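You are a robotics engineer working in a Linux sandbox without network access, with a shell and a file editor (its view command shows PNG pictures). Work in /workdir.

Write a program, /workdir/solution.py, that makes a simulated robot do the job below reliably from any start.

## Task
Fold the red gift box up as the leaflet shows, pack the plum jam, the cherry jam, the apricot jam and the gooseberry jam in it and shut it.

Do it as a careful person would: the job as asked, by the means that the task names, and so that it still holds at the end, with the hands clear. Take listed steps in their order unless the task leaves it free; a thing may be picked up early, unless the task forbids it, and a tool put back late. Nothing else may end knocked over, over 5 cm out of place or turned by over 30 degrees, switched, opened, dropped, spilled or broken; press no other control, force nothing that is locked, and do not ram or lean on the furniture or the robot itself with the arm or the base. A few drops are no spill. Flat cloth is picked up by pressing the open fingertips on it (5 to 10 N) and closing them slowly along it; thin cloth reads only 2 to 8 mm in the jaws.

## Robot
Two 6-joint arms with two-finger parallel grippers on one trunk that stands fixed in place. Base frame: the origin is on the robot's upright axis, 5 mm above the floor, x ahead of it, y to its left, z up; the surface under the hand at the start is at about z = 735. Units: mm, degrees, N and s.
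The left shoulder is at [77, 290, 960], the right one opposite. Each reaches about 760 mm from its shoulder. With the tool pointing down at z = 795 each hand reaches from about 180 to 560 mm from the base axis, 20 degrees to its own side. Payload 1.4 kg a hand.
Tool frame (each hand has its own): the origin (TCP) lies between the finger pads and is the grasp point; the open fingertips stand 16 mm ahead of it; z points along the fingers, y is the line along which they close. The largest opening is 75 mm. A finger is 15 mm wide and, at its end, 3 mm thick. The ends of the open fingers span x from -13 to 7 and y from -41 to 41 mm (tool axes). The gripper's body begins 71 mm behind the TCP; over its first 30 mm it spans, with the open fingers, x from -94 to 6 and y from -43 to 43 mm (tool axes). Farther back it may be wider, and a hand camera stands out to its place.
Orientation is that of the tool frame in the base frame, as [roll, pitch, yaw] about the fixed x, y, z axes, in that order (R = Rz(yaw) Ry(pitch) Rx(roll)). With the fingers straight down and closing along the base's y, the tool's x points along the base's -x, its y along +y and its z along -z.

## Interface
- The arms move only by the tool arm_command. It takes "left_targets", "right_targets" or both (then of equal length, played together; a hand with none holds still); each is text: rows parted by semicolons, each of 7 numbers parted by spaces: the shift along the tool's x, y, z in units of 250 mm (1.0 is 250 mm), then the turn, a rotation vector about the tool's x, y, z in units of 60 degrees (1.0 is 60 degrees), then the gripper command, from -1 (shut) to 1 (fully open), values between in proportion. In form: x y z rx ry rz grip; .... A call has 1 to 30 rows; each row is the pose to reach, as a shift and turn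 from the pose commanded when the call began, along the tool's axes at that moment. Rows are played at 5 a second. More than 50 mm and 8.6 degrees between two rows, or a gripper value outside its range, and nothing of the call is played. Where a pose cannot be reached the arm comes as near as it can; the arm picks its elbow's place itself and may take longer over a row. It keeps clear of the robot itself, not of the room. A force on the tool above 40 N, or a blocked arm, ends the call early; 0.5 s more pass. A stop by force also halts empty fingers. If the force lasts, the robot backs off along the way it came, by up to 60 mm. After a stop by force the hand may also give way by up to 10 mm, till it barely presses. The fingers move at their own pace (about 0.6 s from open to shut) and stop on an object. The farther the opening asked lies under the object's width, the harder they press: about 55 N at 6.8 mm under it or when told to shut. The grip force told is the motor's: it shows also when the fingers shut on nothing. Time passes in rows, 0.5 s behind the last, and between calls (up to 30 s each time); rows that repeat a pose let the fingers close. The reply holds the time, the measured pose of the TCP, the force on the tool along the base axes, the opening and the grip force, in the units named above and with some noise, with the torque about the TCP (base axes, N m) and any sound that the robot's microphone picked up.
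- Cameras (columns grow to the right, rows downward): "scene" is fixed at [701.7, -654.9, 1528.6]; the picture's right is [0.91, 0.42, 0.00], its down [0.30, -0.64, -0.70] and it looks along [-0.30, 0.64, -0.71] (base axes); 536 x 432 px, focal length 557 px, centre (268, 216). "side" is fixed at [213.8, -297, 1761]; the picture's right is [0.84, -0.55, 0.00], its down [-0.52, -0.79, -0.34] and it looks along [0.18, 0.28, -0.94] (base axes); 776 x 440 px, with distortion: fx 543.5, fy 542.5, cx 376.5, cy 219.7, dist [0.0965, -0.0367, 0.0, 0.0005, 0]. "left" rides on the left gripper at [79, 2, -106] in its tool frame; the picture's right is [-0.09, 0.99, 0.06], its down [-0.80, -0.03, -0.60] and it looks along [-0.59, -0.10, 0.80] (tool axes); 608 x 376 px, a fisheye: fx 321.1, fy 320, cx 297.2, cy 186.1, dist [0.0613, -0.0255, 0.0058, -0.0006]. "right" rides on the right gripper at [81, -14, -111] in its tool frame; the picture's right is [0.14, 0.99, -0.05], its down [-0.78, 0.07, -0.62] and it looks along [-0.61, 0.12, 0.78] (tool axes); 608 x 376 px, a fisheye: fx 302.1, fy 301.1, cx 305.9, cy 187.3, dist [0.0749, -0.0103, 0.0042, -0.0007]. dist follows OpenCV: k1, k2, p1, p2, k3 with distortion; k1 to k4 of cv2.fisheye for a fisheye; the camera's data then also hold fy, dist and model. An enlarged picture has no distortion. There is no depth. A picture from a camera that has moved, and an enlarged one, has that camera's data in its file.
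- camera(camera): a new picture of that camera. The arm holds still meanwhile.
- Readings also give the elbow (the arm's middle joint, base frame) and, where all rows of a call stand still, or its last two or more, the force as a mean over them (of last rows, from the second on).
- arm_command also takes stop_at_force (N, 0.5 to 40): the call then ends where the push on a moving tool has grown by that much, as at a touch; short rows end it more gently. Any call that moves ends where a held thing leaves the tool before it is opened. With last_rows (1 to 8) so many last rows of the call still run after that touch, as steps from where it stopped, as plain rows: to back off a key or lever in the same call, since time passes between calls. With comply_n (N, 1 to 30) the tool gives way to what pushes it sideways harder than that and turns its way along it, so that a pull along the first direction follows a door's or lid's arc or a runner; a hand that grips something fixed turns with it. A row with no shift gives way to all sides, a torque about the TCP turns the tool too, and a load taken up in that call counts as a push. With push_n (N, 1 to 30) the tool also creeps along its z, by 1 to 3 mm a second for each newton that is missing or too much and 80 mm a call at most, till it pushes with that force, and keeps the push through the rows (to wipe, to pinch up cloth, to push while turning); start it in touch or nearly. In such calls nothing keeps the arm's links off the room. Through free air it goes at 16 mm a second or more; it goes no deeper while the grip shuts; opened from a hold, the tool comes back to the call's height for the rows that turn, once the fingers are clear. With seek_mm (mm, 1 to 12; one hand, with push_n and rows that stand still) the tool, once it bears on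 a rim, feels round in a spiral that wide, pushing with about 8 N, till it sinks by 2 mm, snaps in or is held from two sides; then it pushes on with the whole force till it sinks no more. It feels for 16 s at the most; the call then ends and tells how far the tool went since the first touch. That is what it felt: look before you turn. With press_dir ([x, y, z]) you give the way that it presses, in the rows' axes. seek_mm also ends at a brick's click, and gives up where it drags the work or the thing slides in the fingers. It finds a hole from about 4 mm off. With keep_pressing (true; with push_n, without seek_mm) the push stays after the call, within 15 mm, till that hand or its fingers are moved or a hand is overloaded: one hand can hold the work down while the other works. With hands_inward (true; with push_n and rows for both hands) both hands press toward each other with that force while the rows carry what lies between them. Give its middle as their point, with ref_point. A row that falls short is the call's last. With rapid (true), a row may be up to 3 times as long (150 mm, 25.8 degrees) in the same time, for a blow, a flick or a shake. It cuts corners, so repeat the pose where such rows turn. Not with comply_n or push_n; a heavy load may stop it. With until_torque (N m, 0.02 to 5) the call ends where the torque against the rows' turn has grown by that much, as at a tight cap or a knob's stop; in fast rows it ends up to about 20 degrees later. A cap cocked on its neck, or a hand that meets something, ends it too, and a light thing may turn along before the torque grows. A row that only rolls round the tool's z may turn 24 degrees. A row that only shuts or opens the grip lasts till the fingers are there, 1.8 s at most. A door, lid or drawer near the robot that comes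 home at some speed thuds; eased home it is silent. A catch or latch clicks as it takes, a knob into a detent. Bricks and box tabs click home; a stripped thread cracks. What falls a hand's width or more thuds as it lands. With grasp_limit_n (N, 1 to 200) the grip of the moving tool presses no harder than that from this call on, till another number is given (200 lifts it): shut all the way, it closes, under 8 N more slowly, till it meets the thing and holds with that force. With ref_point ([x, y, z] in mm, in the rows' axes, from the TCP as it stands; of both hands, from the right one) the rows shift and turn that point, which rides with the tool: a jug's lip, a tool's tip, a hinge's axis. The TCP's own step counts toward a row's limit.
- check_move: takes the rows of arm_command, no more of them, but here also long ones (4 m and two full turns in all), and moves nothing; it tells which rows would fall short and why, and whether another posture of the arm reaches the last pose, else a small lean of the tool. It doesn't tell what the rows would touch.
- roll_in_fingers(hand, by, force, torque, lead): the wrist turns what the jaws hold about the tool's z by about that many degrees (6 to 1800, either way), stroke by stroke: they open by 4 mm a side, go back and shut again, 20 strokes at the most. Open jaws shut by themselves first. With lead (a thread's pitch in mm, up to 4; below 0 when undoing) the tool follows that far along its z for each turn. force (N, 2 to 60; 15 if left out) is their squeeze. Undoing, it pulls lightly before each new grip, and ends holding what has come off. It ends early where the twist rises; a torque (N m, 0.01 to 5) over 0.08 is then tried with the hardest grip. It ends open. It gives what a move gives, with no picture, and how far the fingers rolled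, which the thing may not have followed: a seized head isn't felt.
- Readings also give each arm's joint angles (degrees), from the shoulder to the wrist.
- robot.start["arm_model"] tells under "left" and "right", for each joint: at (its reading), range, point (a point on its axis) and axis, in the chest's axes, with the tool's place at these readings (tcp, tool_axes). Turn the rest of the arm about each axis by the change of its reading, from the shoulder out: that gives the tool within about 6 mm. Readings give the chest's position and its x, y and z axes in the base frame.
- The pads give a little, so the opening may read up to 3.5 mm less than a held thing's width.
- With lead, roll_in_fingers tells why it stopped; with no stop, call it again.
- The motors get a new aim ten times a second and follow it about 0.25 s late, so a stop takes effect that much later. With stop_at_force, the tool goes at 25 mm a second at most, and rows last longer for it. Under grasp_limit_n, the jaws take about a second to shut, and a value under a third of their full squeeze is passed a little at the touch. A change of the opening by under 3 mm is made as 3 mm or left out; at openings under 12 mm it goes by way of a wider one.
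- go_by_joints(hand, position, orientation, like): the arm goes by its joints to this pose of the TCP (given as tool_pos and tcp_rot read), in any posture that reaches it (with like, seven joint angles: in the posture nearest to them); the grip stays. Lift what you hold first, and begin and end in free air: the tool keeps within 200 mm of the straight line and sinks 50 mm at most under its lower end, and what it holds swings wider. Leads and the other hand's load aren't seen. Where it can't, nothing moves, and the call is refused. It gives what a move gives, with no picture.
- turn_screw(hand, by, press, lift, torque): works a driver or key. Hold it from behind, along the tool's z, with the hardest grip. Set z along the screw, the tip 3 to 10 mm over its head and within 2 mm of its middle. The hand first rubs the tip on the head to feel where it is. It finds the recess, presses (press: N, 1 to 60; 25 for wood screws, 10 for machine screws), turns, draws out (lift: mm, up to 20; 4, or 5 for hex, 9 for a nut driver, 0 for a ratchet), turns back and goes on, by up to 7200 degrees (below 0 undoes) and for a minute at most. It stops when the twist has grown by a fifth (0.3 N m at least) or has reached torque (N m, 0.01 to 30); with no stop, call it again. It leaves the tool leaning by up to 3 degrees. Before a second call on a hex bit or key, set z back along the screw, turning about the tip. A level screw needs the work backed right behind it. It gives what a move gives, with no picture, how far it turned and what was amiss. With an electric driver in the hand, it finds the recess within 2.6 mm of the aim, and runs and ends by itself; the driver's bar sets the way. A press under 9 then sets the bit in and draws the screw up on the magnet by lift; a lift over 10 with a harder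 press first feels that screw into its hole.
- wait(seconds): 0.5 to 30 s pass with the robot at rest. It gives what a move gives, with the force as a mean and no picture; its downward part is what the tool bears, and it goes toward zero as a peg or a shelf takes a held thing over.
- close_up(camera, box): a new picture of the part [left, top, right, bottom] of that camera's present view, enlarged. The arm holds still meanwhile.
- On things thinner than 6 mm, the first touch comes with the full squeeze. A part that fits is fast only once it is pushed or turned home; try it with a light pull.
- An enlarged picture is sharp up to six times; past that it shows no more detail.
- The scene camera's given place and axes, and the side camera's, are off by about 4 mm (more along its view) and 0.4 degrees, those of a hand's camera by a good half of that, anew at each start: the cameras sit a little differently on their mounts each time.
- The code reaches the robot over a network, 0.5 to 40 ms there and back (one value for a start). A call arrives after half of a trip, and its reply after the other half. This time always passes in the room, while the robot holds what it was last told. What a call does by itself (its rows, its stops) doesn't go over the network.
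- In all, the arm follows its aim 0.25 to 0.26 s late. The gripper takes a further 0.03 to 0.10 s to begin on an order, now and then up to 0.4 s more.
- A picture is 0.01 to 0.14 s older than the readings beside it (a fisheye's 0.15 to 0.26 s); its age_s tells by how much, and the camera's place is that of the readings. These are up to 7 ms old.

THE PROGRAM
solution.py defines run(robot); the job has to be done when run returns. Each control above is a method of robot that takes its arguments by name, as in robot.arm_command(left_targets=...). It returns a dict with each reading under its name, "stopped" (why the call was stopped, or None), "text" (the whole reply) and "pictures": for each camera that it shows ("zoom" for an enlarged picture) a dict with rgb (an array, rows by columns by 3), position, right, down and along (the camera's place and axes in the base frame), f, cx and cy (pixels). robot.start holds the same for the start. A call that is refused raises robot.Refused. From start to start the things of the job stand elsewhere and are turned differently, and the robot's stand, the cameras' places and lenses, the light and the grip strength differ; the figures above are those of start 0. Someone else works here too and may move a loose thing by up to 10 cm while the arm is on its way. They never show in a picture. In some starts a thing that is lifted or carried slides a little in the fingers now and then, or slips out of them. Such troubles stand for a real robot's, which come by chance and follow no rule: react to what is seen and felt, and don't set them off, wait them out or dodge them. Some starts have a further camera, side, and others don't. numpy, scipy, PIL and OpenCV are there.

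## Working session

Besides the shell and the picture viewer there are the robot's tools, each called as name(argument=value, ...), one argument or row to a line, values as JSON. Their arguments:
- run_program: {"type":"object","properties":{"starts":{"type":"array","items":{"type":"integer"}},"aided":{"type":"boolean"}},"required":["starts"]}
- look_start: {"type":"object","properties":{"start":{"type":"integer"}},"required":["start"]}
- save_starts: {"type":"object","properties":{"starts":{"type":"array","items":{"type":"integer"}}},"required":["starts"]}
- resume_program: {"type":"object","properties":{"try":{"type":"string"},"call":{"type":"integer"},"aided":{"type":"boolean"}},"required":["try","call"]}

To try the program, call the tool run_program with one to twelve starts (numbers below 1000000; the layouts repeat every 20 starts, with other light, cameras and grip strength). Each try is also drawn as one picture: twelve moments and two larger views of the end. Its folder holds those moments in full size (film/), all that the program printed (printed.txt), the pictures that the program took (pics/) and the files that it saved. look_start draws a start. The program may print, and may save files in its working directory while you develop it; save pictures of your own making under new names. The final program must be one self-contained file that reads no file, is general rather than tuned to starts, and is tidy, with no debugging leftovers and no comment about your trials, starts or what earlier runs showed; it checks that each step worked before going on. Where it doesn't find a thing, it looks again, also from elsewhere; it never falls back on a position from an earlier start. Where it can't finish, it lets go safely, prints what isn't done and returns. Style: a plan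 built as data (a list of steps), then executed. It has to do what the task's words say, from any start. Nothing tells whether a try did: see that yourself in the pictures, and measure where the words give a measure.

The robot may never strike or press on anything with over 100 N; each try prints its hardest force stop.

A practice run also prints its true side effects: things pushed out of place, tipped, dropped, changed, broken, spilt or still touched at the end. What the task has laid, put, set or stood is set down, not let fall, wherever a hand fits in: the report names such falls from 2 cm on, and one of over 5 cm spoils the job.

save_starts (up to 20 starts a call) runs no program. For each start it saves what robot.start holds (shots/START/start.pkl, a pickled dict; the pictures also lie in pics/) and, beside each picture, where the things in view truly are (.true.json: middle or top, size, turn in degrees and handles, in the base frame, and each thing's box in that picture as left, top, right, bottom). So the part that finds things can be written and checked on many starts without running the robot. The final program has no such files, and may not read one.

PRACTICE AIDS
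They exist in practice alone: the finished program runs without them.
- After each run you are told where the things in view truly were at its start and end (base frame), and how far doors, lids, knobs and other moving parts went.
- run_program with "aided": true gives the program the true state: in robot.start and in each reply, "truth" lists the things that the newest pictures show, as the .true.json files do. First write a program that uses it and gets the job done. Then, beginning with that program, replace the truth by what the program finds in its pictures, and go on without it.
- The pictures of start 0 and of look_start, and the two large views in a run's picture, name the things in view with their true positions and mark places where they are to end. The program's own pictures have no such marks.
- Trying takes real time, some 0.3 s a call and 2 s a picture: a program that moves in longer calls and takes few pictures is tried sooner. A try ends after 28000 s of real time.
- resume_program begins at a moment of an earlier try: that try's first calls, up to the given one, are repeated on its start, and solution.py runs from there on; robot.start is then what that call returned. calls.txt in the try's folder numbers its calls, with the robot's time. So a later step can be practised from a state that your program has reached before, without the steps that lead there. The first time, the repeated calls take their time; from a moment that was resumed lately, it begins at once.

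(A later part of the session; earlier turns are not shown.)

```bash
cd /workdir; cat src/c_motion.py src/e_work.py
```

```text
# ---------------------------------------------------------------- moving

def other(hand):
    return HANDS[hand == "left"]


class Trouble(Exception):
    """A step didn't go as planned."""


class NoRoom(Trouble):
    """An arm can't get where it is needed."""


class Aim(namedtuple("Aim", "point tool gap finger force", defaults=(0, 0, NONE))):
    """Where a fingertip (-1 or 1; 0 is between both) or the "heel" is to be, and how hard it pushes."""

    @property
    def offset(self):
        return HEEL if self.finger == "heel" else TIP + Y * self.finger * self.gap / 2

    @property
    def tcp(self):
        return self.point - self.tool @ self.offset

    def but(self, **changes):
        return self._replace(**changes)

    def by(self, finger):
        return self.but(finger=finger, point=self.tcp + self.tool @ self.but(finger=finger).offset)

    def shifted(self, shift):
        return self.but(point=self.point + shift, force=NONE)

    def carried(self, box, moved):
        return self.but(point=moved.at(*box.local(self.point)), tool=moved.axes @ box.axes.T @ self.tool)

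    def backed(self, distance):
        return self.shifted(-distance * self.tool[:, 2])

    def steps_to(self, end, stride):
        start = self.by(end.finger)
        spin = rotvec(end.tool @ start.tool.T)
        count = max(norm(end.point - start.point) / stride, norm(spin) / min(stride, 6),
                    norm(end.force - start.force) / 5, abs(end.gap - start.gap) / 15, 1)
        return [Aim(start.point + f * (end.point - start.point), turn(spin, f) @ start.tool,
                    start.gap + f * (end.gap - start.gap), end.finger, start.force + f * (end.force - start.force))
                for f in np.linspace(0, 1, int(np.ceil(count)) + 1)[1:]]


class Hand:
    """What one hand was last told."""

    def __init__(self, arm, start):
        self.told = arm.angles(start[arm.hand + "_joint angles"])
        frames = arm.forward(self.told)
        self.aim = Aim(frames.tcp + frames.tool @ TIP, frames.tool, OPEN)
        self.drift = np.zeros(6)
        self.known = False


class Rig:
    """The robot, moved in true coordinates with its errors, friction and softness made up for."""

    def __init__(self, robot):
        self.robot, self.reading = robot, dict(robot.start)
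        self.fixed = {name: picture for name, picture in robot.start["pictures"].items() if name not in HANDS}
        self.arms = {hand: Arm(hand, robot.start) for hand in HANDS}
        self.hands = {hand: Hand(self.arms[hand], robot.start) for hand in HANDS}
        self.world = World(self.arms, table=739)
        self.things = {}  # points on all that must not be touched, by name
        self.cargo = {}  # points on the packed jars, in the box frame
        self.carrying = None  # the hand that holds a jar
        self.clicks = 0

    def call(self, control, **arguments):
        reply = getattr(self.robot, control)(**arguments)
        self.reading.update(reply)
        self.clicks += reply["text"].count("click")
        return reply

    def wait(self, seconds):
        self.call("wait", seconds=seconds)

    def joints(self, hand):
        return self.arms[hand].angles(self.reading[hand + "_joint angles"])

    def gap(self, hand):
        return max(0.0, float(self.reading[hand + "_finger_gap"]))

    def where(self, hand, finger=0):
        frames = self.world.frames(hand, self.joints(hand))
        return Aim(frames.tcp + frames.tool @ TIP, frames.tool, self.gap(hand)).by(finger)

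    def solve(self, hand, aim):
        return self.world.joints_for(hand, aim.tcp, aim.tool)

    def mate_balls(self, hand, aim=None):
        mate = other(hand)
        q, gap = (self.joints(mate), self.gap(mate)) if aim is None else (self.solve(mate, aim), aim.gap)
        return arm_balls(self.arms[mate].forward(q), gap)

    def allowance(self, hand, q, gap, mate):
        """How far a posture is from being refused; a degree short of a joint's limit counts as 2 mm."""
        balls = arm_balls(self.arms[hand].forward(q), gap)
        return min(2 * self.arms[hand].slack(q) - 4, gap_to_shelf(balls) - 16,
                   gap_between(balls, mate) - 10, gap_between(balls, MAST))

    def obstacles(self, panels):
        box = self.world.box
        cargo = [box.on("floor", points) for points in self.cargo.values() if "floor" in panels]
        return np.vstack([box.standing(panels), *self.things.values(), *cargo])

    def room_at(self, hand, q, gap, mate, obstacles):
        frames = self.world.frames(hand, q)
        balls = arm_balls(frames, gap)
        body = balls[2 * len(FINGER_BALLS):]
        return min(self.allowance(hand, q, gap, mate), gap_to_shelf(balls) - 6,
                   gap_to_points(frames, gap, obstacles) + 3, np.min(body[:, 2] - body[:, 3]) - self.world.mean[2])

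    def room(self, hand, aims, beside=None, spare=()):
        """The least room at some aims, with the other hand where it is or `beside`, and panels to `spare`."""
        least, mate, obstacles = np.inf, self.mate_balls(hand, beside), self.obstacles(spare)
        for aim in aims:
            q = self.solve(hand, aim)
            least = min(least, self.room_at(hand, q, aim.gap, mate, obstacles))
            if aim.force.any():
                least = min(least, q[2] + 48, self.allowance(hand, q + self.give(hand, q, aim), aim.gap, mate))
            if least < -15:
                break
        return least

    def give(self, hand, q, aim):
        """How far the joints have to be told beyond a posture for the hand to push as aimed."""
        return np.degrees(self.arms[hand].levers(q, aim.offset) @ aim.force / STIFFNESS)

    def lag(self, hand, q, aim):
        arm = self.arms[hand]
        return FRICTION_LAG + LOAD_LAG * abs(arm.levers(q, aim.offset) @ aim.force - arm.weight_torque(q))

    def play(self, hand, postures, **options):
        """Run the arm through (joint angles, opening) pairs, a row each unless they lie too far apart."""
        arm, state = self.arms[hand], self.hands[hand]
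        postures = [(np.clip(q, arm.low + 0.5, arm.high - 0.5), gap) for q, gap in postures]
        while postures:
            starts = [state.told] + [q for q, _ in postures]
            postures = [(step, gap) for start, (q, gap) in zip(starts, postures) for step in arm.rows(start, q)]
            origin, rows = arm.forward(state.told), []
            for q, gap in postures[:30]:
                frames = arm.forward(q)
                row = np.r_[(frames.tcp - origin.tcp) @ origin.tool / 250, rotvec(origin.tool.T @ frames.tool) / 60,
                            np.clip(2 * gap / OPEN - 1, -1, 1)]
                rows.append(" ".join(f"{value:.6f}" for value in row))
            try:
                reply = self.call("arm_command", **{hand + "_targets": "; ".join(rows)}, **options)
                stop = reply["stopped"] or "out of reach" * ("out of reach" in reply["text"])
            except self.robot.Refused as refusal:
                state.aim = self.where(hand)
                raise Trouble(f"a move was refused: {refusal}") from refusal
            state.told, played = q, len(rows)
            if "left the tool" in stop and not self.carrying:  # only card that slid between the jaws
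                self.regain(hand)
                self.regain(other(hand), self.hands[other(hand)].told)
                played = int(re.search(r"row (\d+)|$", stop)[1] or 1)
            elif stop:
                self.carrying = None if "left the tool" in stop else self.carrying
                for name, each in self.hands.items():
                    each.told, each.aim, each.known = self.joints(name), self.where(name), False
                raise Trouble(f"the {hand} arm stopped: {stop}")
            postures = postures[played:]

    def posture(self, hand, aim, before):
        """What to tell the joints for an aim, and where they should then be."""
        state, q = self.hands[hand], self.solve(hand, aim)
        state.drift = np.clip(state.drift + (q - before) / 0.15, -1, 1)
        return q + self.lag(hand, q, aim) * state.drift + self.give(hand, q, aim), q

    def move(self, hand, *aims, stride=15, rest=1, jaws=None, **options):
        """Go straight through the aims; `jaws` is an opening to ask for in place of theirs."""
        state, rows = self.hands[hand], []
        q = self.solve(hand, state.aim)
        for aim in aims:
            for step in state.aim.steps_to(aim, stride):
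                told, q = self.posture(hand, step, q)
                rows.append((told, step.gap if jaws is None else jaws))
            state.aim = aim
        self.play(hand, rows + rows[-1:] * rest, **options)

    def settle(self, hand, ways=np.eye(3), within=1.8, jaws=None):
        """Ease out what friction and swing have left of the last move, along the ways that matter."""
        state = self.hands[hand]
        for _ in range(4):
            now, goal = self.joints(hand), self.solve(hand, state.aim)
            if norm(np.atleast_2d(ways) @ (self.where(hand).tcp - state.aim.tcp)) < within:
                break
            off = abs(goal - now) > 0.4 * FRICTION_LAG
            state.drift = np.where(off, np.sign(goal - now), state.drift / 2)
            lag = self.lag(hand, goal, state.aim) * state.drift
            ramp = np.linspace(now + 0.8 * lag, np.where(off, goal + 1.15 * lag, now + lag), 3)
            self.play(hand, [(q, state.aim.gap if jaws is None else jaws) for q in ramp])

    def air(self, hand, postures, gap):
        """The least free air round the arm and what it carries in some postures."""
        mate, obstacles = self.mate_balls(hand), self.obstacles(PANELS)
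        frames = [self.world.frames(hand, q) for q in postures]
        tcps = np.array([each.tcp for each in frames])
        return min(min(self.room_at(hand, q, gap, mate, obstacles[:0]) for q in postures),
                   min(gap_to_points(each, gap, obstacles) for each in frames) - 8,
                   cdist(tcps, obstacles).min(initial=99) - (38 if self.carrying else 10),
                   tcps[:, 2].min() - self.world.mean[2] - 25)

    def travel(self, hand, aim, insist=False, **options):
        """Go through free air to an aim, by a detour if the direct way is blocked."""
        state = self.hands[hand]
        if not state.known:
            self.regain(hand)
        start, end, gap = self.solve(hand, state.aim), self.solve(hand, aim), max(aim.gap, state.aim.gap)
        lifts = [np.array([side, *lift, 0, 0, 0]) for side in (0, -15 * self.arms[hand].signs[0])
                 for lift in ((-8, 2), (-16, 4), (-12, -10), (-28, 7), (-22, -20), (-38, -15))]
        ways = [[start, end]] + [[start, start + lift, end + lift, end] for lift in lifts]
        ways += [[start, start + lift, self.solve(hand, self.parked(hand)), end + lift, end] for lift in lifts[:2]]
        wanted, rated = min(6, self.air(hand, [start, end], gap)), []
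        for way in ways:
            steps = [np.linspace(a, b, int(abs(a - b).max() / 4) + 3) for a, b in zip(way, way[1:])]
            rated.append((self.air(hand, np.vstack(steps)[1:-1], gap), way))
            if rated[-1][0] >= wanted:
                break
        air, way = max(rated, key=first)
        if air < wanted - 12 and not insist:
            raise NoRoom(f"no free way for the {hand} arm")
        jaws = options.pop("jaws", aim.gap)
        state.aim = aim
        told, _ = self.posture(hand, aim, way[-2])
        self.play(hand, [(q, jaws) for q in way[1:-1] + [told] * 2], **options)

    def regain(self, hand, then=None):
        """A stop leaves the commanded pose unknown; give one outright, and go on to a posture."""
        state, arm = self.hands[hand], self.arms[hand]
        state.told, state.known = self.joints(hand), False
        q = np.clip(state.told, arm.low + 3, arm.high - 3)
        frames = arm.forward(q)
        angles = Rotation.from_matrix(frames.tool).as_euler("xyz", degrees=True)
        with suppress(self.robot.Refused):
            self.call("go_by_joints", hand=hand, position=frames.tcp.tolist(), orientation=angles.tolist())
            state.told, state.known = q, True
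        if then is not None:
            self.play(hand, [(step, state.aim.gap) for step in np.linspace(state.told, then, 5)[1:]])

    def parked(self, hand):
        side = self.arms[hand].signs[0]
        return Aim(np.array([300, 440 * side, 950.0]), pointing(25 * side, 10, 25 * side))

    def park(self, *hands):
        for hand in hands:
            if norm(self.hands[hand].aim.point - self.parked(hand).point) > 1 or not self.hands[hand].known:
                self.travel(hand, self.parked(hand).but(gap=self.hands[hand].aim.gap), insist=True)

    def bearing(self, hand, point):
        reach = point - self.arms[hand].foot
        return atan2d(reach[1], reach[0])

    def snap(self, source, around=None):
        """A new view; of a fixed camera, the part that holds the given points."""
        if around is None:
            picture = self.call("camera", camera=source)["pictures"][source]
        else:
            camera = Camera(self.fixed[source])
            pixels = camera.project(around)
            half = np.max(np.ptp(pixels, axis=0) / camera.size) * camera.size / 2 + 28
            middle = np.clip((pixels.min(0) + pixels.max(0)) / 2, 20, camera.size - 20)
            part = np.clip([middle - half, middle + half], 0, camera.size).ravel()
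            picture = self.call("close_up", camera=source, box=[int(edge) for edge in part])["pictures"]["zoom"]
        return View(source, picture, {hand: self.joints(hand) for hand in HANDS}, {hand: self.gap(hand) for hand in HANDS})

    def peer(self, hand, target, yaw, tilt, toward, height, ahead=25):
        """Take a hand camera's picture of a target; the angles count from the arm's own bearing."""
        bearing = self.bearing(hand, target)
        for lean, share in itertools.product((0, 10, 20, 30, 40), (1, 0.7, 0.3)):
            tool = (turn([sind(bearing), -cosd(bearing), 0], lean)
                    @ pointing(bearing + share * yaw, tilt, bearing + share * toward))
            aim = Aim(target - tool @ [-ahead, 0, height], tool, OPEN)
            if self.room(hand, [aim]) > 5 and cdist([aim.point], self.obstacles(PANELS)).min(initial=99) > 70:
                self.travel(hand, aim)
                self.wait(1)
                return self.snap(hand)
        raise NoRoom(f"the {hand} camera can't be brought into view")


# ---------------------------------------------------------------- finding room

WORK = np.array([361, -15, -6.0])  # the pose of the box at which both arms have the most room
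LEEWAY = np.array([15, 45, 7.0])
AMPLE = 6.0

# `hand` goes through `aims` and leaves through `back`, while the other hand, if any, rests at `hold`.
Way = namedtuple("Way", "hand aims back hold style", defaults=((), None, None))


def pins(box, hand, spots, press, gap=0):
    """Aims that press the fingertips on flat card; a shut hand may lean over its side."""
    home = Y if hand == "left" else -Y
    spins = (0,) if gap else (90, -90, 45, -45, 0)
    for (u, v), lean, yaw, spin in itertools.product(spots, (25, 10), (0, 30, -30, 60, -60), spins):
        back = turn(Z, yaw) @ box.axes @ home
        tool = leaning(back, lean) @ turn(Z, spin) @ closing(np.cross(Z, back))
        yield Aim(box.at(u, v, HALF_CARD + 1), tool, gap, 0, -press * Z)


def dragging(hand, grip, steps):
    aims = [grip.carried(steps[0], step) for step in steps]
    pulls = [end.but(force=grip.force + 0.4 * norm(grip.force) * unit(end.point - start.point))
             for start, end in zip(aims, aims[1:])]
    return Way(hand, [grip, *pulls], [pulls[-1].shifted(60 * Z)])


class Worker(Watcher):
    """The robot, finding room to work on the box and holding it still."""

    holding = None

    def room_alone(self, hand, aims, spare=PANELS):
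        return self.room(hand, aims, self.parked(other(hand)), spare)

    def choose(self, ways, holds=None, spare=(), ample=AMPLE):
        """The first way with ample room, or else the roomiest, and its room.

        The arm keeps off the panels to `spare`; `holds` gives the other hand's choices.
        """
        most, best, rests = 0, None, {}
        for way in ways:
            aims, mate = [*way.aims, *way.back], other(way.hand)
            alone = self.room_alone(way.hand, aims[::-1], spare)
            if alone <= most:
                continue
            if holds and mate not in rests:
                rests[mate] = [(self.room_alone(mate, [hold.but(point=hold.point + 5 * Z), hold.shifted(60 * Z)]), hold)
                               for hold in holds(self.world.box, mate)]
            for room, hold in rests.get(mate, [(alone, None)]):
                if hold and room > most:
                    room = min(room, alone, self.room(way.hand, aims[::-1], hold))
                if room > most:
                    most, best = room, way._replace(hold=hold)
                if most > ample:
                    return most, best
        return most, best

    def clearance(self, box):
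        """How far the box stays from the other things and from tipping off the table."""
        return min(cdist(box.cloud(), self.obstacles(())).min(initial=99) - 14, box.place[0] - self.table_edge - 70)

    def poses(self):
        """Where the box stands or can be slid to, the best first, and the room to ask for there."""
        box = self.world.box
        poses = WORK + list(itertools.product(range(-60, 31, 15), range(-80, 161, 40), range(-12, 13, 6)))
        rated = [(norm((pose - WORK) / LEEWAY), pose) for pose in poses]
        now = min(0, self.clearance(box))
        rated.append((norm((box.pose - WORK) / LEEWAY) - 2 - now / 10, box.pose))
        for _, pose in sorted(rated, key=first)[:160]:
            if pose is box.pose:
                yield pose, 0
            elif all(self.clearance(box.moved(step)) > least
                     for step, least in zip(np.linspace(pose, box.pose, 5), (0, now - 3, now - 3, now - 3))):
                yield pose, AMPLE
        yield box.pose, 0

    def arrange(self, plan):
        """Get the way from `plan(box)`, after sliding the box to where there is room for it."""
        for _ in range(6):
            for pose, wanted in self.poses():
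                with self.world.supposing(pose) as box:
                    room, way = plan(box)
                if room > wanted:
                    break
            else:
                raise NoRoom("the arms have no room for it")
            if not wanted:
                return way
            self.slide(pose)
            self.look()
        raise Trouble("the box doesn't slide where it should")

    def sliding_ways(self, box, pose):
        """Two fingertips drag flat card; a locked front wall is gripped."""
        steps = [box.moved(step) for step in np.linspace(box.pose, pose, 4)]
        for hand in HANDS:
            grips = [Aim(box.at(u, 73, 28), leaning(-box.axes[:, 0], tilt) @ closing(box.axes[:, 1]))
                     for tilt in (10, 0, 20) for u in (0, 30)]
            for grip in grips if box.locked else pins(box, hand, [(0, -30), (0, 20), (0, -180)], 14, 70):
                if self.room_alone(hand, [grip.but(gap=max(grip.gap, 40))]) > 0:
                    yield dragging(hand, grip, steps)

    def swivelling_way(self, box, yaw):
        """The right hand drags the flat lid round while the left one pins the middle of the floor."""
        steps = [box.moved([*box.pose[:2], step]) for step in np.linspace(box.yaw, yaw, 5)]
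        if box.locked or abs(yaw - box.yaw) < 5 or min(map(self.clearance, steps)) < min(0, self.clearance(box)) - 3:
            return None
        ways = (dragging("right", grip, steps) for grip in pins(box, "right", [(0, -210), (50, -170)], 14, 40))
        return self.choose(ways, lambda box, hand: pins(box, hand, [(0, 0)], 10))[1]

    def slide(self, pose):
        """Turn the box toward a pose, or slide it as far there as one hand can."""
        box = self.world.box
        ways = (self.choose(self.sliding_ways(box, box.pose + share * (pose - box.pose)))[1] for share in (1, 0.6, 0.3))
        way = self.swivelling_way(box, pose[2]) or next(filter(None, ways), None)
        if not way:
            raise NoRoom("no hand can slide the box")
        if way.hold:
            self.pin(other(way.hand), way.hold)
        wide = max(way.aims[0].gap, 40)
        self.trace(f"slide {pose}")
        self.pin(way.hand, way.aims[0].but(gap=wide))
        self.move(way.hand, way.aims[0], rest=3)
        self.follow(way.hand, way.aims[1:], stride=10)
        self.move(way.hand, way.aims[-1].but(gap=wide, force=way.aims[0].force), rest=2)
        self.let_go()

    def pin(self, hand, aim):
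        self.holding = hand
        self.travel(hand, aim.shifted(70 * Z), grasp_limit_n=200)
        self.move(hand, aim.shifted(6 * Z), rest=0)
        self.move(hand, aim.shifted(NONE), aim, stride=4, rest=0)

    def let_go(self):
        """Draw the hands off the card and park them; one that holds the box down goes last."""
        for hand in sorted(HANDS, key=lambda hand: hand == self.holding):
            state = self.hands[hand]
            if not state.known:
                self.regain(hand)
                with suppress(Trouble):
                    self.move(hand, state.aim.but(gap=min(state.aim.gap + 25, OPEN)), rest=2, grasp_limit_n=200)
            aim = state.aim.shifted(3 * Z)
            if state.aim.force.any() or self.air(hand, [self.solve(hand, aim)], aim.gap) < 0:
                exits = [[aim.backed(back), aim.backed(back).shifted((70 - back / 2) * Z)] for back in (50, 25, 0)]
                with suppress(Trouble):
                    self.move(hand, aim, *max(exits, key=lambda aims: min(self.room(hand, aims), 0)), rest=0)
            self.park(hand)

    def begin(self, ways, holds=None, spare=()):
        """Choose among `ways(box)`, hold the box down and go to the first aim."""
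        way = self.arrange(lambda box: self.choose(ways(box), holds, spare))
        if way.hold:
            self.pin(other(way.hand), way.hold)
        self.travel(way.hand, way.aims[0], grasp_limit_n=200)
        return way

    def follow(self, hand, aims, stride=8):
        for aim in aims:
            self.move(hand, aim, stride=stride, rest=0)
            self.trace("", hand)

    def stroke(self, ways, holds, dwell, stride=8):
        """Bend the card, let the crease settle for `dwell` seconds, and ease it back."""
        way = self.begin(ways, holds)
        self.follow(way.hand, way.aims[1:], stride)
        self.wait(dwell)
        self.move(way.hand, *way.back, stride=10)
```

```bash
cd /workdir; cat src/f_fold.py src/g_pack.py src/y_plan.py
```

```text
# ---------------------------------------------------------------- folding

WALL = 51.3
SPAN = 69.0  # between the pinning fingertip and the edge that the other one pinches
PIN, SQUEEZE = 28.0, 15.0
ROLLS = [-4, *range(-4, 29, 4)]


class Pinch(namedtuple("Pinch", "anchor out finger pitch")):
    """One fingertip pins the card at `anchor`; the other, farther `out`, lifts an edge as the hand rolls."""

    def aim(self, roll, gap=OPEN):
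        tool = leaning(-self.out, roll) @ turn(self.out, self.pitch) @ closing(-self.finger * self.out)
        return Aim(self.anchor, tool, gap, self.finger, -PIN * (Z + 0.22 * self.out))


def pinch_ways(box, outward, reach, offsets):
    out = box.axes @ outward
    for pitch, along, hand, finger in itertools.product((0, 10, -10, 20, -20), offsets, HANDS, (1, -1)):
        pinch = Pinch(box.at(0, 0, HALF_CARD) + reach * out + along * np.cross(Z, out), out, finger, pitch)
        wide = [pinch.aim(2).shifted(8 * out + height * Z) for height in (75, 9)]
        yield Way(hand, [*wide, pinch.aim(ROLLS[0]), pinch.aim(ROLLS[-1]), pinch.aim(ROLLS[-1], 20)], style=pinch)


def ear_ways(box, name):
    """The jaws twist an ear round its crease; at first the inner finger props the side up."""
    s, t = (1 if "left" in name else -1), (1 if "front" in name else -1)
    start = box.angles[name]

    def toward(angle):
        return box.axes @ [-s * sind(angle), t * cosd(angle), 0]

    def gripped(heading, reach, gap=5):
        return heading, gap, corner + reach * toward(heading) + gap / 2 * toward(heading + 90)

    corner = box.at(s * 94, t * 73.2, 27)
    # Heading of the pads, opening, and the inner finger's edge that is next to the crease.
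    keys = [(heading, gap, corner + back * toward(180) + inset * toward(90))
            for heading, gap, back, inset in ((45, 70, 25, 9), (55, 66, 25, 0), (75, 48, 20, 0), (92, 28, 12, 2))]
    if start > 50:
        keys = [gripped(start, 18, 30)]
    keys += [gripped(*key) for key in np.linspace((105, 18), (142, 25), 4)]
    keys += [gripped(117, 20), gripped(85, 22), gripped(85, 22, 26)]
    for lean, hand, sign in itertools.product((0, 8, -8, 16), HANDS[::t], (-s, s)):
        aims = []
        for heading, gap, edge in keys:
            point = edge + (15 + 8 * sign) * toward(heading) - gap / 2 * toward(heading + 90)
            tool = leaning(X, lean) @ closing(np.cross(sign * toward(heading), Z))
            aims.append(Aim(point - 15 * sind(lean) * X, tool, gap))
        yield Way(hand, [aims[0].shifted(55 * Z), *aims[:-3]], [*aims[-3:], aims[-1].shifted(55 * Z)])


def wall_aims(box, end, keys, u=0, pitch=0, flip=1):
    """Aims at the front (1) or the back (-1) of the box.

    A key holds the finger (1 is the outer one), its way out from the crease and its height,
    the hand's lean outward, the opening, and the push outward and upward.
    """
    out, outer = end * box.axes[:, 1], end * flip
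    tool = leaning(box.axes[:, 0], pitch) @ closing(outer * out)
    return [Aim(box.at(u, end * (76.5 + v), z), leaning(out, lean) @ tool, gap, finger * outer, outward * out + up * Z)
            for finger, v, z, lean, gap, outward, up in keys]


def wall_choices(box, end, keys):
    for pitch, u, flip in itertools.product((0, 10, -10), (0, 25, -25), (1, -1)):
        yield wall_aims(box, end, keys, u, pitch, flip)


def edge_of(box, name):
    """How far along the box and how high the outer edge of the inner wall or of the flap is."""
    return box.local(box.on(name, [0, {"inner": 183.8, "flap": -314.3}[name], 0]))[1:]


def lifting_ways(box, name, arc, back):
    """A fingertip slides under the raised edge of a panel and takes the card up along an arc."""
    v, z = edge_of(box, name)
    end, reach, low = int(np.sign(v)), abs(v) - 76.5, max(0.4 * z, z - 12)
    wedge = [(1, reach + ahead, low + up, 55, 45, push, 0) for ahead, up, push in ((16, 50, 0), (16, 0, 0), (-23, 0, -1))]
    for aims in wall_choices(box, end, wedge + arc):
        eased = [aim.but(force=NONE) for aim in aims[back]]
        yield Way(HANDS[end < 0], aims, [*eased, eased[-1].backed(55)])


def front_ways(box):
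    arc = [(1, 85 * cosd(a), 85 * sind(a), 55 - a / 5, 45, -2.5 * sind(a), 2.5 * cosd(a)) for a in range(10, 101, 15)]
    arc += [(1, -5 - 33 * sind(a), 53 + 33 * cosd(a), 35, 45, -6 * cosd(a), -6 * sind(a)) for a in range(30, 91, 20)]
    return lifting_ways(box, "inner", arc, slice(-2, 5, -2))


def back_ways(box):
    arc = [(1, 208 * cosd(a), 208 * sind(a), 55 - a / 6, 45, -sind(a), cosd(a)) for a in range(5, 96, 15)]
    arc += [(1, -157 * sind(a), 51 + 157 * cosd(a), 40, 45, -1.3 * cosd(a), -1.3 * sind(a)) for a in (20, 35, 50)]
    return lifting_ways(box, "flap", arc, slice(-2, -6, -1))


def rolling_ways(box):
    """The jaws fold the inner wall down; the hand then pitches till its heel lies on the ridge."""
    keys = []
    for share, off in ((0, 14), (0.5, HALF_CARD)):
        shape = box.bent({name: box.angles[name] + share * (goal - box.angles[name])
                          for name, goal in (("front", 92), ("top", 50), ("inner", 40))})
        _, v, z = box.local(shape.on("inner", [0, 164, -off]))
        keys.append((-1, v - 76.5, z, 35, 50, -6 * share, 0))
    keys += [(1, 1, 28, 35, 47, -2, -7), (1, 0, 20, 25, 38, -3, -7), (1, 0, 19, 12, 23, -3, -5),
             (1, 0, 19, 0, 10, -2, -2)]
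    for u in (-55, -45):
        aims = wall_aims(box, 1, keys, u) + wall_aims(box, 1, [(0, -3.5, 25, 0, 10, 0, 0)], u, 26)
        heel = aims[-1].by("heel")
        heel = heel.shifted((55 - box.local(heel.point)[2]) * Z)
        yield Way("left", [aims[0].backed(40), *aims],
                  [heel.but(force=-28 * Z), heel.but(force=-15 * Z, gap=50), heel.but(gap=50).shifted(70 * Z)])


def along_hinge(box, name, keys, sign):
    """Aims that point down the hinge of an ear or a wing, with one ahead of them and one after.

    A key holds the heading of the pads, the opening, and the inner finger's edge out from the hinge and inward;
    it may end in a push toward the panel that bears the hinge.
    """
    panel, s = PANELS[name], 1 if "left" in name else -1
    flat, up, depth = ([87 * s, -240, 0], -Y, 85) if "wing" in name else ([118 * s, panel.pivot[1], 0], s * X, 50)
    axes = box.frames[panel.parent][0]
    out, inward, corner, aims = axes @ panel.out, axes[:, 2], box.on(name, flat), []
    for heading, gap, beyond, inside, *push in keys:
        radial, across = (cosd(angle) * out + sind(angle) * inward for angle in (heading, heading + 90))
        x, z = sign * radial, -axes @ up
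        point = corner + beyond * out + inside * inward + (15 + 8 * sign) * radial - gap / 2 * across
        aims.append(Aim(point, np.column_stack([x, np.cross(z, x), z]), gap, 0, -sum(push) * out))
    return [aims[0].backed(depth), *aims, aims[-1].backed(depth)]


def wing_ways(box, name):
    """The jaws twist a wing round its crease."""
    gripped = [(a, 5, r * cosd(a) - 2.5 * sind(a), r * sind(a) + 2.5 * cosd(a))
               for a, r in ((105, 15), (115, 18), (126, 21), (100, 20), (70, 20))]
    for start in (35, 45, 55):
        keys = [(start, 75, -10, 16 + 43 * sind(box.angles["flap"])), (start, 75, -10, 12), (58, 52, -10, 2),
                (74, 38, -10, 2), (92, 20, -8, 3), *gripped, (70, 20, -2.5, 22)]
        aims = along_hinge(box, name, keys, -1)
        yield Way("right", aims[:-4], aims[-4:])


def creasing_ways(box, name):
    """The jaws straddle a half-folded ear or wing and the panel that bears it, and press them flat together."""
    length, push = (43, 3) if "wing" in name else (60, 0)
    tip = length * cosd(box.angles[name]) + 10
    for sign, heading in itertools.product((-1, 1), (0, 20)):
        deep = -45 - 13 * sign
        keys = [(heading, 45, tip + 2.5 + 2.5 * sign, 33), (heading, 42, 0, 33), (0, 38, deep + 2, 30, push),
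                (0, 0, deep, HALF_CARD, push / 2), (0, 70, deep, 63)]
        aims = along_hinge(box, name, keys, sign)
        yield Way("right", aims[:-2], aims[-2:])


def flap_ways(box):
    """The jaws twist the flap round its crease while they hold the lid back."""
    # The opening, and the angles of the back wall, the lid and the flap.
    keys = [(50,), (4,), (4, 38, 8, 60), (4, 36, 6, 108), (4, 44, 18, 75), (4, 50, 26, 55), (40, 48, 26, 53)]
    for u, pitch in itertools.product((0, 30, -30), (20, 30, 40)):
        aims = []
        for gap, *angles in keys:
            shape = box.bent(dict(zip(lineage("flap"), angles)))
            x, z, y = shape.frames["flap"][0].T
            aims.append(Aim(shape.on("flap", [u, -282, 0]), np.column_stack([-x, y, z]) @ turn(Y, -pitch), gap))
        yield Way("right", [aims[0].backed(60), *aims[:4]], [*aims[4:], aims[-1].backed(50)])


def floor_pins(box, hand):
    return pins(box, hand, [(0, -15), (0, -30), (0, -45)], 25)


def ridge_pins(box, hand):
    return [aims[0] for aims in wall_choices(box, 1, [(0, -12, 52, 60, 0, 0, -20)])]


def firm_pins(box, hand):
    return [*pins(box, hand, [(0, -30), (0, -10)], 28), *ridge_pins(box, hand)]


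class Folder(Worker):
    """The robot, folding card."""

    def pinch(self, ways, spare=(), least=0, dwell=0, further=()):
        """Roll about the pinned fingertip while the jaws squeeze the edge, down to an opening of `least`."""
        way = self.begin(ways, spare=spare)
        hand, (_, beside, start, *_), pinch = way.hand, way.aims, way.style
        self.move(hand, beside, start.shifted(7 * Z), rest=0)
        self.settle(hand, pinch.out)
        self.move(hand, start.shifted(NONE), start, stride=4, rest=0)
        rolls = ROLLS + [roll for roll in further if self.room(hand, [pinch.aim(roll)], spare=spare) > 0]
        creep = []
        for roll in rolls + rolls[-1:]:
            squeeze = max(8, SQUEEZE - PIN / 2 * sind(roll))  # the push on the pin helps to close the jaws
            self.move(hand, pinch.aim(roll, min(self.gap(hand), SPAN)), rest=0, jaws=0, grasp_limit_n=squeeze)
            self.trace(f"{roll:.0f}", hand)
            creep.append(self.where(hand, pinch.finger).point @ pinch.out)
            if self.gap(hand) < max(least, 40 * (roll >= ROLLS[-1])) or creep[-1] > min(creep) + 5:
                break
        self.wait(max(dwell, 0.5))
        aim = self.hands[hand].aim.but(gap=OPEN)
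        self.move(hand, aim.but(force=aim.force / 2), rest=0, grasp_limit_n=200)
        self.move(hand, aim.shifted(3 * Z), aim.backed(25).shifted(55 * Z), rest=0)

    def raise_side(self, name):
        """Work a side up by a stroke; the last one goes so far over that it springs back to upright."""
        angle = self.world[name]
        inset = min(SPAN - WALL * cosd(angle) - HALF_CARD * sind(angle), 36)
        self.pinch(lambda box: pinch_ways(box, PANELS[name].out, 91.5 - inset, (0, 25, -25, 50, -50)),
                   [wall for wall in WALLS if name not in lineage(wall)],
                   least=45 if angle < 10 else 5, dwell=15 * (inset > 30), further=(32, 36))

    def lift_edge(self, name):
        """Pinch a flat end of the blank up until a fingertip fits under it; tell whether that was needed."""
        v, z = edge_of(self.world.box, name)
        if z < 8:
            reach = abs(v) - np.sqrt(SPAN**2 - z**2)
            self.pinch(lambda box: pinch_ways(box, PANELS[name].out, reach, (0, 12, -12, 22, -22)), WALLS, 50, 8)
        return z < 8

    def fold_ear(self, name):
        spots = [(0, -v * PANELS[name].out[1]) for v in (130, 160)]
        self.stroke(lambda box: ear_ways(box, name), lambda box, hand: pins(box, hand, spots, 22, 70), 10)

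    def raise_front(self):
        if not self.lift_edge("inner"):
            self.stroke(front_ways, floor_pins, 5, stride=6)

    def lock_front(self):
        """Press the ridge down; till the tabs click home, work the jaws so that they find their slots."""
        way = self.begin(rolling_ways, floor_pins)
        self.follow(way.hand, way.aims[1:], stride=5)
        heel, clicks = way.back[0], self.clicks
        for share in (0, 0.25, 0.45, 0.65, 0.85, 1):
            self.move(way.hand, heel.but(force=share * heel.force), rest=2)
            self.trace("", way.hand)
        for gap in (14, 9, 13, 6, 16, 10):
            if self.clicks < clicks + 2:
                self.move(way.hand, heel.but(gap=gap), rest=4)
                self.trace(gap, way.hand)
        self.move(way.hand, way.back[1], rest=2)
        self.move(way.hand, way.back[2])

    def crease(self, name, holds=ridge_pins):
        self.stroke(lambda box: creasing_ways(box, name), holds, 3)

    def raise_back(self):
        if not self.lift_edge("flap"):
            self.stroke(back_ways, ridge_pins, 5, stride=12)

    def fold_wing(self, name):
        if self.world[name] < 45:
            self.stroke(lambda box: wing_ways(box, name), firm_pins, 3)
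        else:
            self.crease(name, firm_pins)

    def fold_flap(self):
        self.stroke(flap_ways, ridge_pins, 3)


# ---------------------------------------------------------------- packing

SLOTS = [(-31, -29), (33, -29), (-35, 25), (35, 25)]
LIFT = 75.0
TILTS = (15, 25, 33, 40, 47)


def straddle(box, outer, inner, finger, push=0, press=0):
    """One fingertip at each point; the outer (1) or the inner one (-1) pushes to the front and presses down."""
    front, x = box.axes[:, 1], -box.axes[:, 0]
    sign = np.sign((outer - inner) @ front)
    y = sign * unit(outer - inner)
    aim = Aim((outer + inner) / 2, np.column_stack([x, y, np.cross(x, y)]), norm(outer - inner))
    return aim.by(finger * sign).but(force=push * front - press * Z)


def shutting_aims(box):
    """The right hand rears the back wall and bows the lid; the left one tucks the flap in and lowers the lid."""
    def lid(angle, reach, off=2):
        return box.bent({"back": 90, "lid": angle}).on("lid", [0, -127.8 - reach, -off])

    def flap(angle, bend):
        return box.bent({"back": 90, "lid": angle, "flap": bend}).on("flap", [0, -300, -2])

    rear = [straddle(box, box.at(0, -79, z), lid(angle, reach), 1, push)
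            for z, angle, reach, push in ((28, 30, 54, 4), (36, 45, 60, 5), (40, 58, 64, 4))]
    rear = [rear[0].shifted(box.axes @ shift) for shift in ([0, -135, 40], [0, -115, 0], [0, -50, 0])] + rear
    bow = [straddle(box, box.at(0, v, 40), lid(angle, 66), -1, 1, 2.5) for v, angle in ((-81, 60), (-79, 66))]
    tuck = [straddle(box, flap(66, bend), lid(66, 118, off), 1, -push)
            for bend, off, push in ((box.angles["flap"] - 20, 14, 0), (70, 8, 1), (95, 5, 3), (122, 2, 5))]
    tuck = [tuck[0].shifted(box.axes @ shift) for shift in ([0, 40, 25], [0, 0, 15])] + tuck
    free = straddle(box, box.at(0, 88, 72), lid(78, 118), -1, 0, 2)
    lower = [straddle(box, flap(78, 118), lid(78, 118), 1, -5, 2), free, free.but(point=lid(90, 118), force=-Z)]
    return rear, bow, tuck, lower


class Packer(Folder):
    """The robot, filling the box and shutting it."""

    def grip(self, hand, tilt, centre, gap, yaws):
        """The way to hold a jar at `centre` with the fingers at a tilt, and its room; its style is the yaw."""
        bearing = self.bearing(hand, centre)
        tools = ((yaw, pointing(yaw, tilt, yaw)) for yaw in sorted(yaws, key=lambda yaw: abs(wrap(yaw - bearing))))
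        ways = (Way(hand, [Aim(centre + tool @ TIP + share * LIFT * Z, tool, gap) for share in (1, 0.5, 0)], style=yaw)
                for yaw, tool in tools)
        return self.choose(ways, spare=PANELS, ample=2 * AMPLE)

    def free_slots(self, box, *_):
        return [box.at(*slot, HALF_CARD + self.jar_size[1] / 2) for slot in SLOTS
                if all(norm(points.mean(0)[:2] - slot) > self.jar_size[0] for points in self.cargo.values())]

    def free_spots(self, box, centre, hand, reaches=(130, 160, 100), nearest=400):
        """Spots on the table between a jar and a hand's arm."""
        (width, height), back = self.jar_size, (self.arms[hand].foot - centre) * [1, 1, 0]
        spots = [np.r_[(centre + reach * turn(Z, swing) @ unit(back))[:2], box.place[2] - HALF_CARD + height / 2]
                 for swing in (0, 20, -20) for reach in reaches if norm(back) - reach > nearest]
        taken = self.obstacles(PANELS)[:, :2]
        return [spot for spot in spots if cdist([spot[:2]], taken).min() > width / 2 + 18][:4]

    def carries(self, jar, hand):
        """The tilt and the yaws to take a jar with, the tilt to set it down with, and where; the best first."""
        tilt, heading = jar[3:5]
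        if not tilt:
            yaws = self.bearing(hand, jar[:3]) + np.arange(-30, 31, 15)
            return ([(tilt, yaws, tilt, self.free_slots) for tilt in TILTS[:3]]
                    + [(tilt, yaws, tilt, self.free_spots) for tilt in TILTS])
        anywhere = partial(self.free_spots, reaches=(120, 170, 220, 70, 0), nearest=300)
        return ([(before, [heading + about], after, goals) for goals in (self.free_slots, anywhere)
                 for before, about, after in ((47, 180, -30), (40, 180, -33), (-30, 0, 47))]
                + [(tilt, heading + np.arange(0, 360, 90), tilt, anywhere) for tilt in TILTS])

    def carrying_way(self, box, jar):
        """The way to carry a jar into the box, and its room.

        One that is too far away is first brought nearer; one that has fallen over is stood up,
        or laid down with its lid toward the arm.
        """
        most, best = 0, None
        for choices in zip(*(self.carries(jar, hand) for hand in HANDS)):
            for hand, (before, yaws, after, goals) in zip(HANDS, choices):
                room, pick = self.grip(hand, before, jar[:3], OPEN, yaws)
                if best and best.style != (goals == self.free_slots, before == after) and most > 3:
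                    return most - 1, best
                for goal in goals(box, jar[:3], hand) if room > most else ():
                    bearing = self.bearing(hand, goal)
                    turns = bearing + np.arange(-120, 121, 15)
                    if jar[3] and before == after:
                        turns = turns[np.argsort(cosd(jar[4] + turns - pick.style - bearing))[:6]]
                    there, place = self.grip(hand, after, goal, self.jar_size[0] + 10, turns)
                    if min(room, there) > most:
                        most = min(room, there)
                        best = pick._replace(back=place.aims, style=(goals == self.free_slots, before == after))
                    if most > AMPLE + 2:
                        return most - 1, best
        return most - 1, best

    def pack(self, name):
        """Carry a jar into the box, or to where it is easier to take; if it can't be set down there, put it back."""
        if name not in self.jars:
            raise Trouble(f"the {name} jam isn't in sight")
        self.things.pop(name, None)
        hand, (above, _, pick), (over, _, place), *_ = self.arrange(lambda box: self.carrying_way(box, self.jars[name]))
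        self.travel(hand, above, grasp_limit_n=200)
        pick = pick.shifted(self.spot_jar(hand, name) - pick.tcp)
        self.move(hand, pick.shifted(35 * Z), pick, stride=10)
        self.settle(hand)
        self.move(hand, pick, jaws=0, rest=4)
        if not self.jar_size.min() - 8 < self.gap(hand) < self.jar_size.max() + 6:
            raise Trouble(f"the {name} jam isn't between the fingers")
        self.carrying = hand
        try:
            self.move(hand, pick.shifted(LIFT * Z).but(gap=place.gap), jaws=0)
            self.set_down(hand, place)
            self.jars[name][:3] = place.tcp
        finally:
            if self.carrying:
                self.set_down(hand, pick, insist=True)

    def set_down(self, hand, place, insist=False):
        self.travel(hand, place.shifted(LIFT * Z), insist, jaws=0)
        self.move(hand, place.shifted(40 * Z), jaws=0)
        self.settle(hand, jaws=0)
        self.move(hand, place.shifted(15 * Z), jaws=0, stride=6)
        blocked = self.where(hand).tcp[2] > place.tcp[2] + 27 and not insist
        if not blocked:
            self.move(hand, place.but(force=-2 * Z), jaws=0, stride=4, rest=2)
            self.trace("down", hand)
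            self.carrying = None
            self.move(hand, place, rest=2)
        self.move(hand, place.shifted(LIFT * Z), jaws=0 if blocked else None)
        if blocked:
            raise Trouble("something is in the jar's way")

    def shutting_way(self, box):
        rear, bow, tuck, lower = shutting_aims(box)
        room, way = self.choose([Way("right", rear + bow)], ridge_pins)
        return min(room, self.room("left", tuck + lower, bow[-1])), way

    def shut(self):
        ridge = self.arrange(self.shutting_way).hold
        rear, bow, tuck, lower = shutting_aims(self.world.box)
        front = self.world.box.axes[:, 1]
        self.pin("left", ridge)
        self.travel("right", rear[0])
        self.follow("right", rear[1:] + bow[:1])
        self.move("left", ridge.shifted(3 * Z), ridge.backed(70))
        self.move("right", bow[1], stride=8)
        self.settle("right")
        self.move("left", *tuck[:2])
        self.follow("left", tuck[2:], stride=6)
        self.move("right", bow[1].by(-bow[1].finger).but(force=5 * front))
        self.follow("left", lower[:1], stride=6)
        self.move("right", bow[1].shifted(-5 * front))
        self.follow("left", lower[1:], stride=6)
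        home = lower[-1]
        for press in (4, 8, 14, 22):
            if self.where("left", home.finger).point[2] > home.point[2]:
                self.move("left", home.but(force=-press * Z))
                self.trace(press, "left")
        self.move("right", bow[1].shifted(70 * Z - 15 * front))


# ---------------------------------------------------------------- the plan

# `act` and `look` take turns till `done` holds, `tries` times at most; the steps it `needs` must still hold.
Step = namedtuple("Step", "title act look done tries needs", defaults=(3, ()))


def fold(title, act, hinge, least, *also, **options):
    return Step(title, act, [do("look", hinge, *also)], lambda job: job.world[hinge] > least, **options)


def pack(name):
    return Step(f"pack the {name} jam", do("pack", name), [do("look"), do("find_jars")], lambda job: name in job.cargo, 9)


BACK = fold("raise the back wall", do("raise_back"), "back", 30, "lid", "flap", tries=6)
WINGS = [fold(f"fold the {side} wing in", do("fold_wing", f"{side} wing"), f"{side} wing", 86, "back", "lid",
              tries=6, needs=[BACK]) for side in HANDS]
FLAP = fold("fold the flap in", do("fold_flap"), "flap", 38, "back", "lid", needs=[BACK])
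PLAN = [
    Step("find the blank", do("survey"), [], lambda job: job.table_edge is not None),
    Step("find the jams", do("find_jars"), [], lambda job: len(job.jars) == len(JAMS)),
    *(fold(f"raise the {side} side", do("raise_side", f"{side} side"), f"{side} side", 80,
           f"{side} front ear", f"{side} back ear", tries=10) for side in HANDS),
    *(fold(f"fold the {side} {end} ear in", do("fold_ear", f"{side} {end} ear"), f"{side} {end} ear", 68, f"{side} side")
      for end in ("front", "back") for side in HANDS),
    fold("raise the front wall", do("raise_front"), "front", 35, "top", "inner", tries=7),
    fold("roll the front wall over till it locks", do("lock_front"), "front", 80, "top", "inner", tries=6),
    *(fold(f"crease the {side} back ear", do("crease", f"{side} back ear"), f"{side} back ear", 91) for side in HANDS),
    BACK,
    *WINGS,
    FLAP,
    *map(pack, JAMS),
    fold("shut the lid", do("shut"), "lid", 82, "back", "flap", "left wing", "right wing",
         tries=4, needs=[BACK, *WINGS, FLAP]),
]


def carry_out(job, step):
    """Try a step till it is seen to be done; every try ends with the hands clear."""
    for _ in range(step.tries):
        if step.done(job) or not all(carry_out(job, need) for need in step.needs):
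            break
        for part in (step.act, do("let_go"), *step.look):
            try:
                part(job)
            except Trouble as trouble:
                print(f"{step.title}: {trouble}")
    return step.done(job)


def run(robot):
    job = Packer(robot)
    for count, step in enumerate(PLAN):
        if not carry_out(job, step):
            print("Not done:", "; ".join(step.title for step in PLAN[count:]))
            return
    print("The box is folded, packed and shut.")
```

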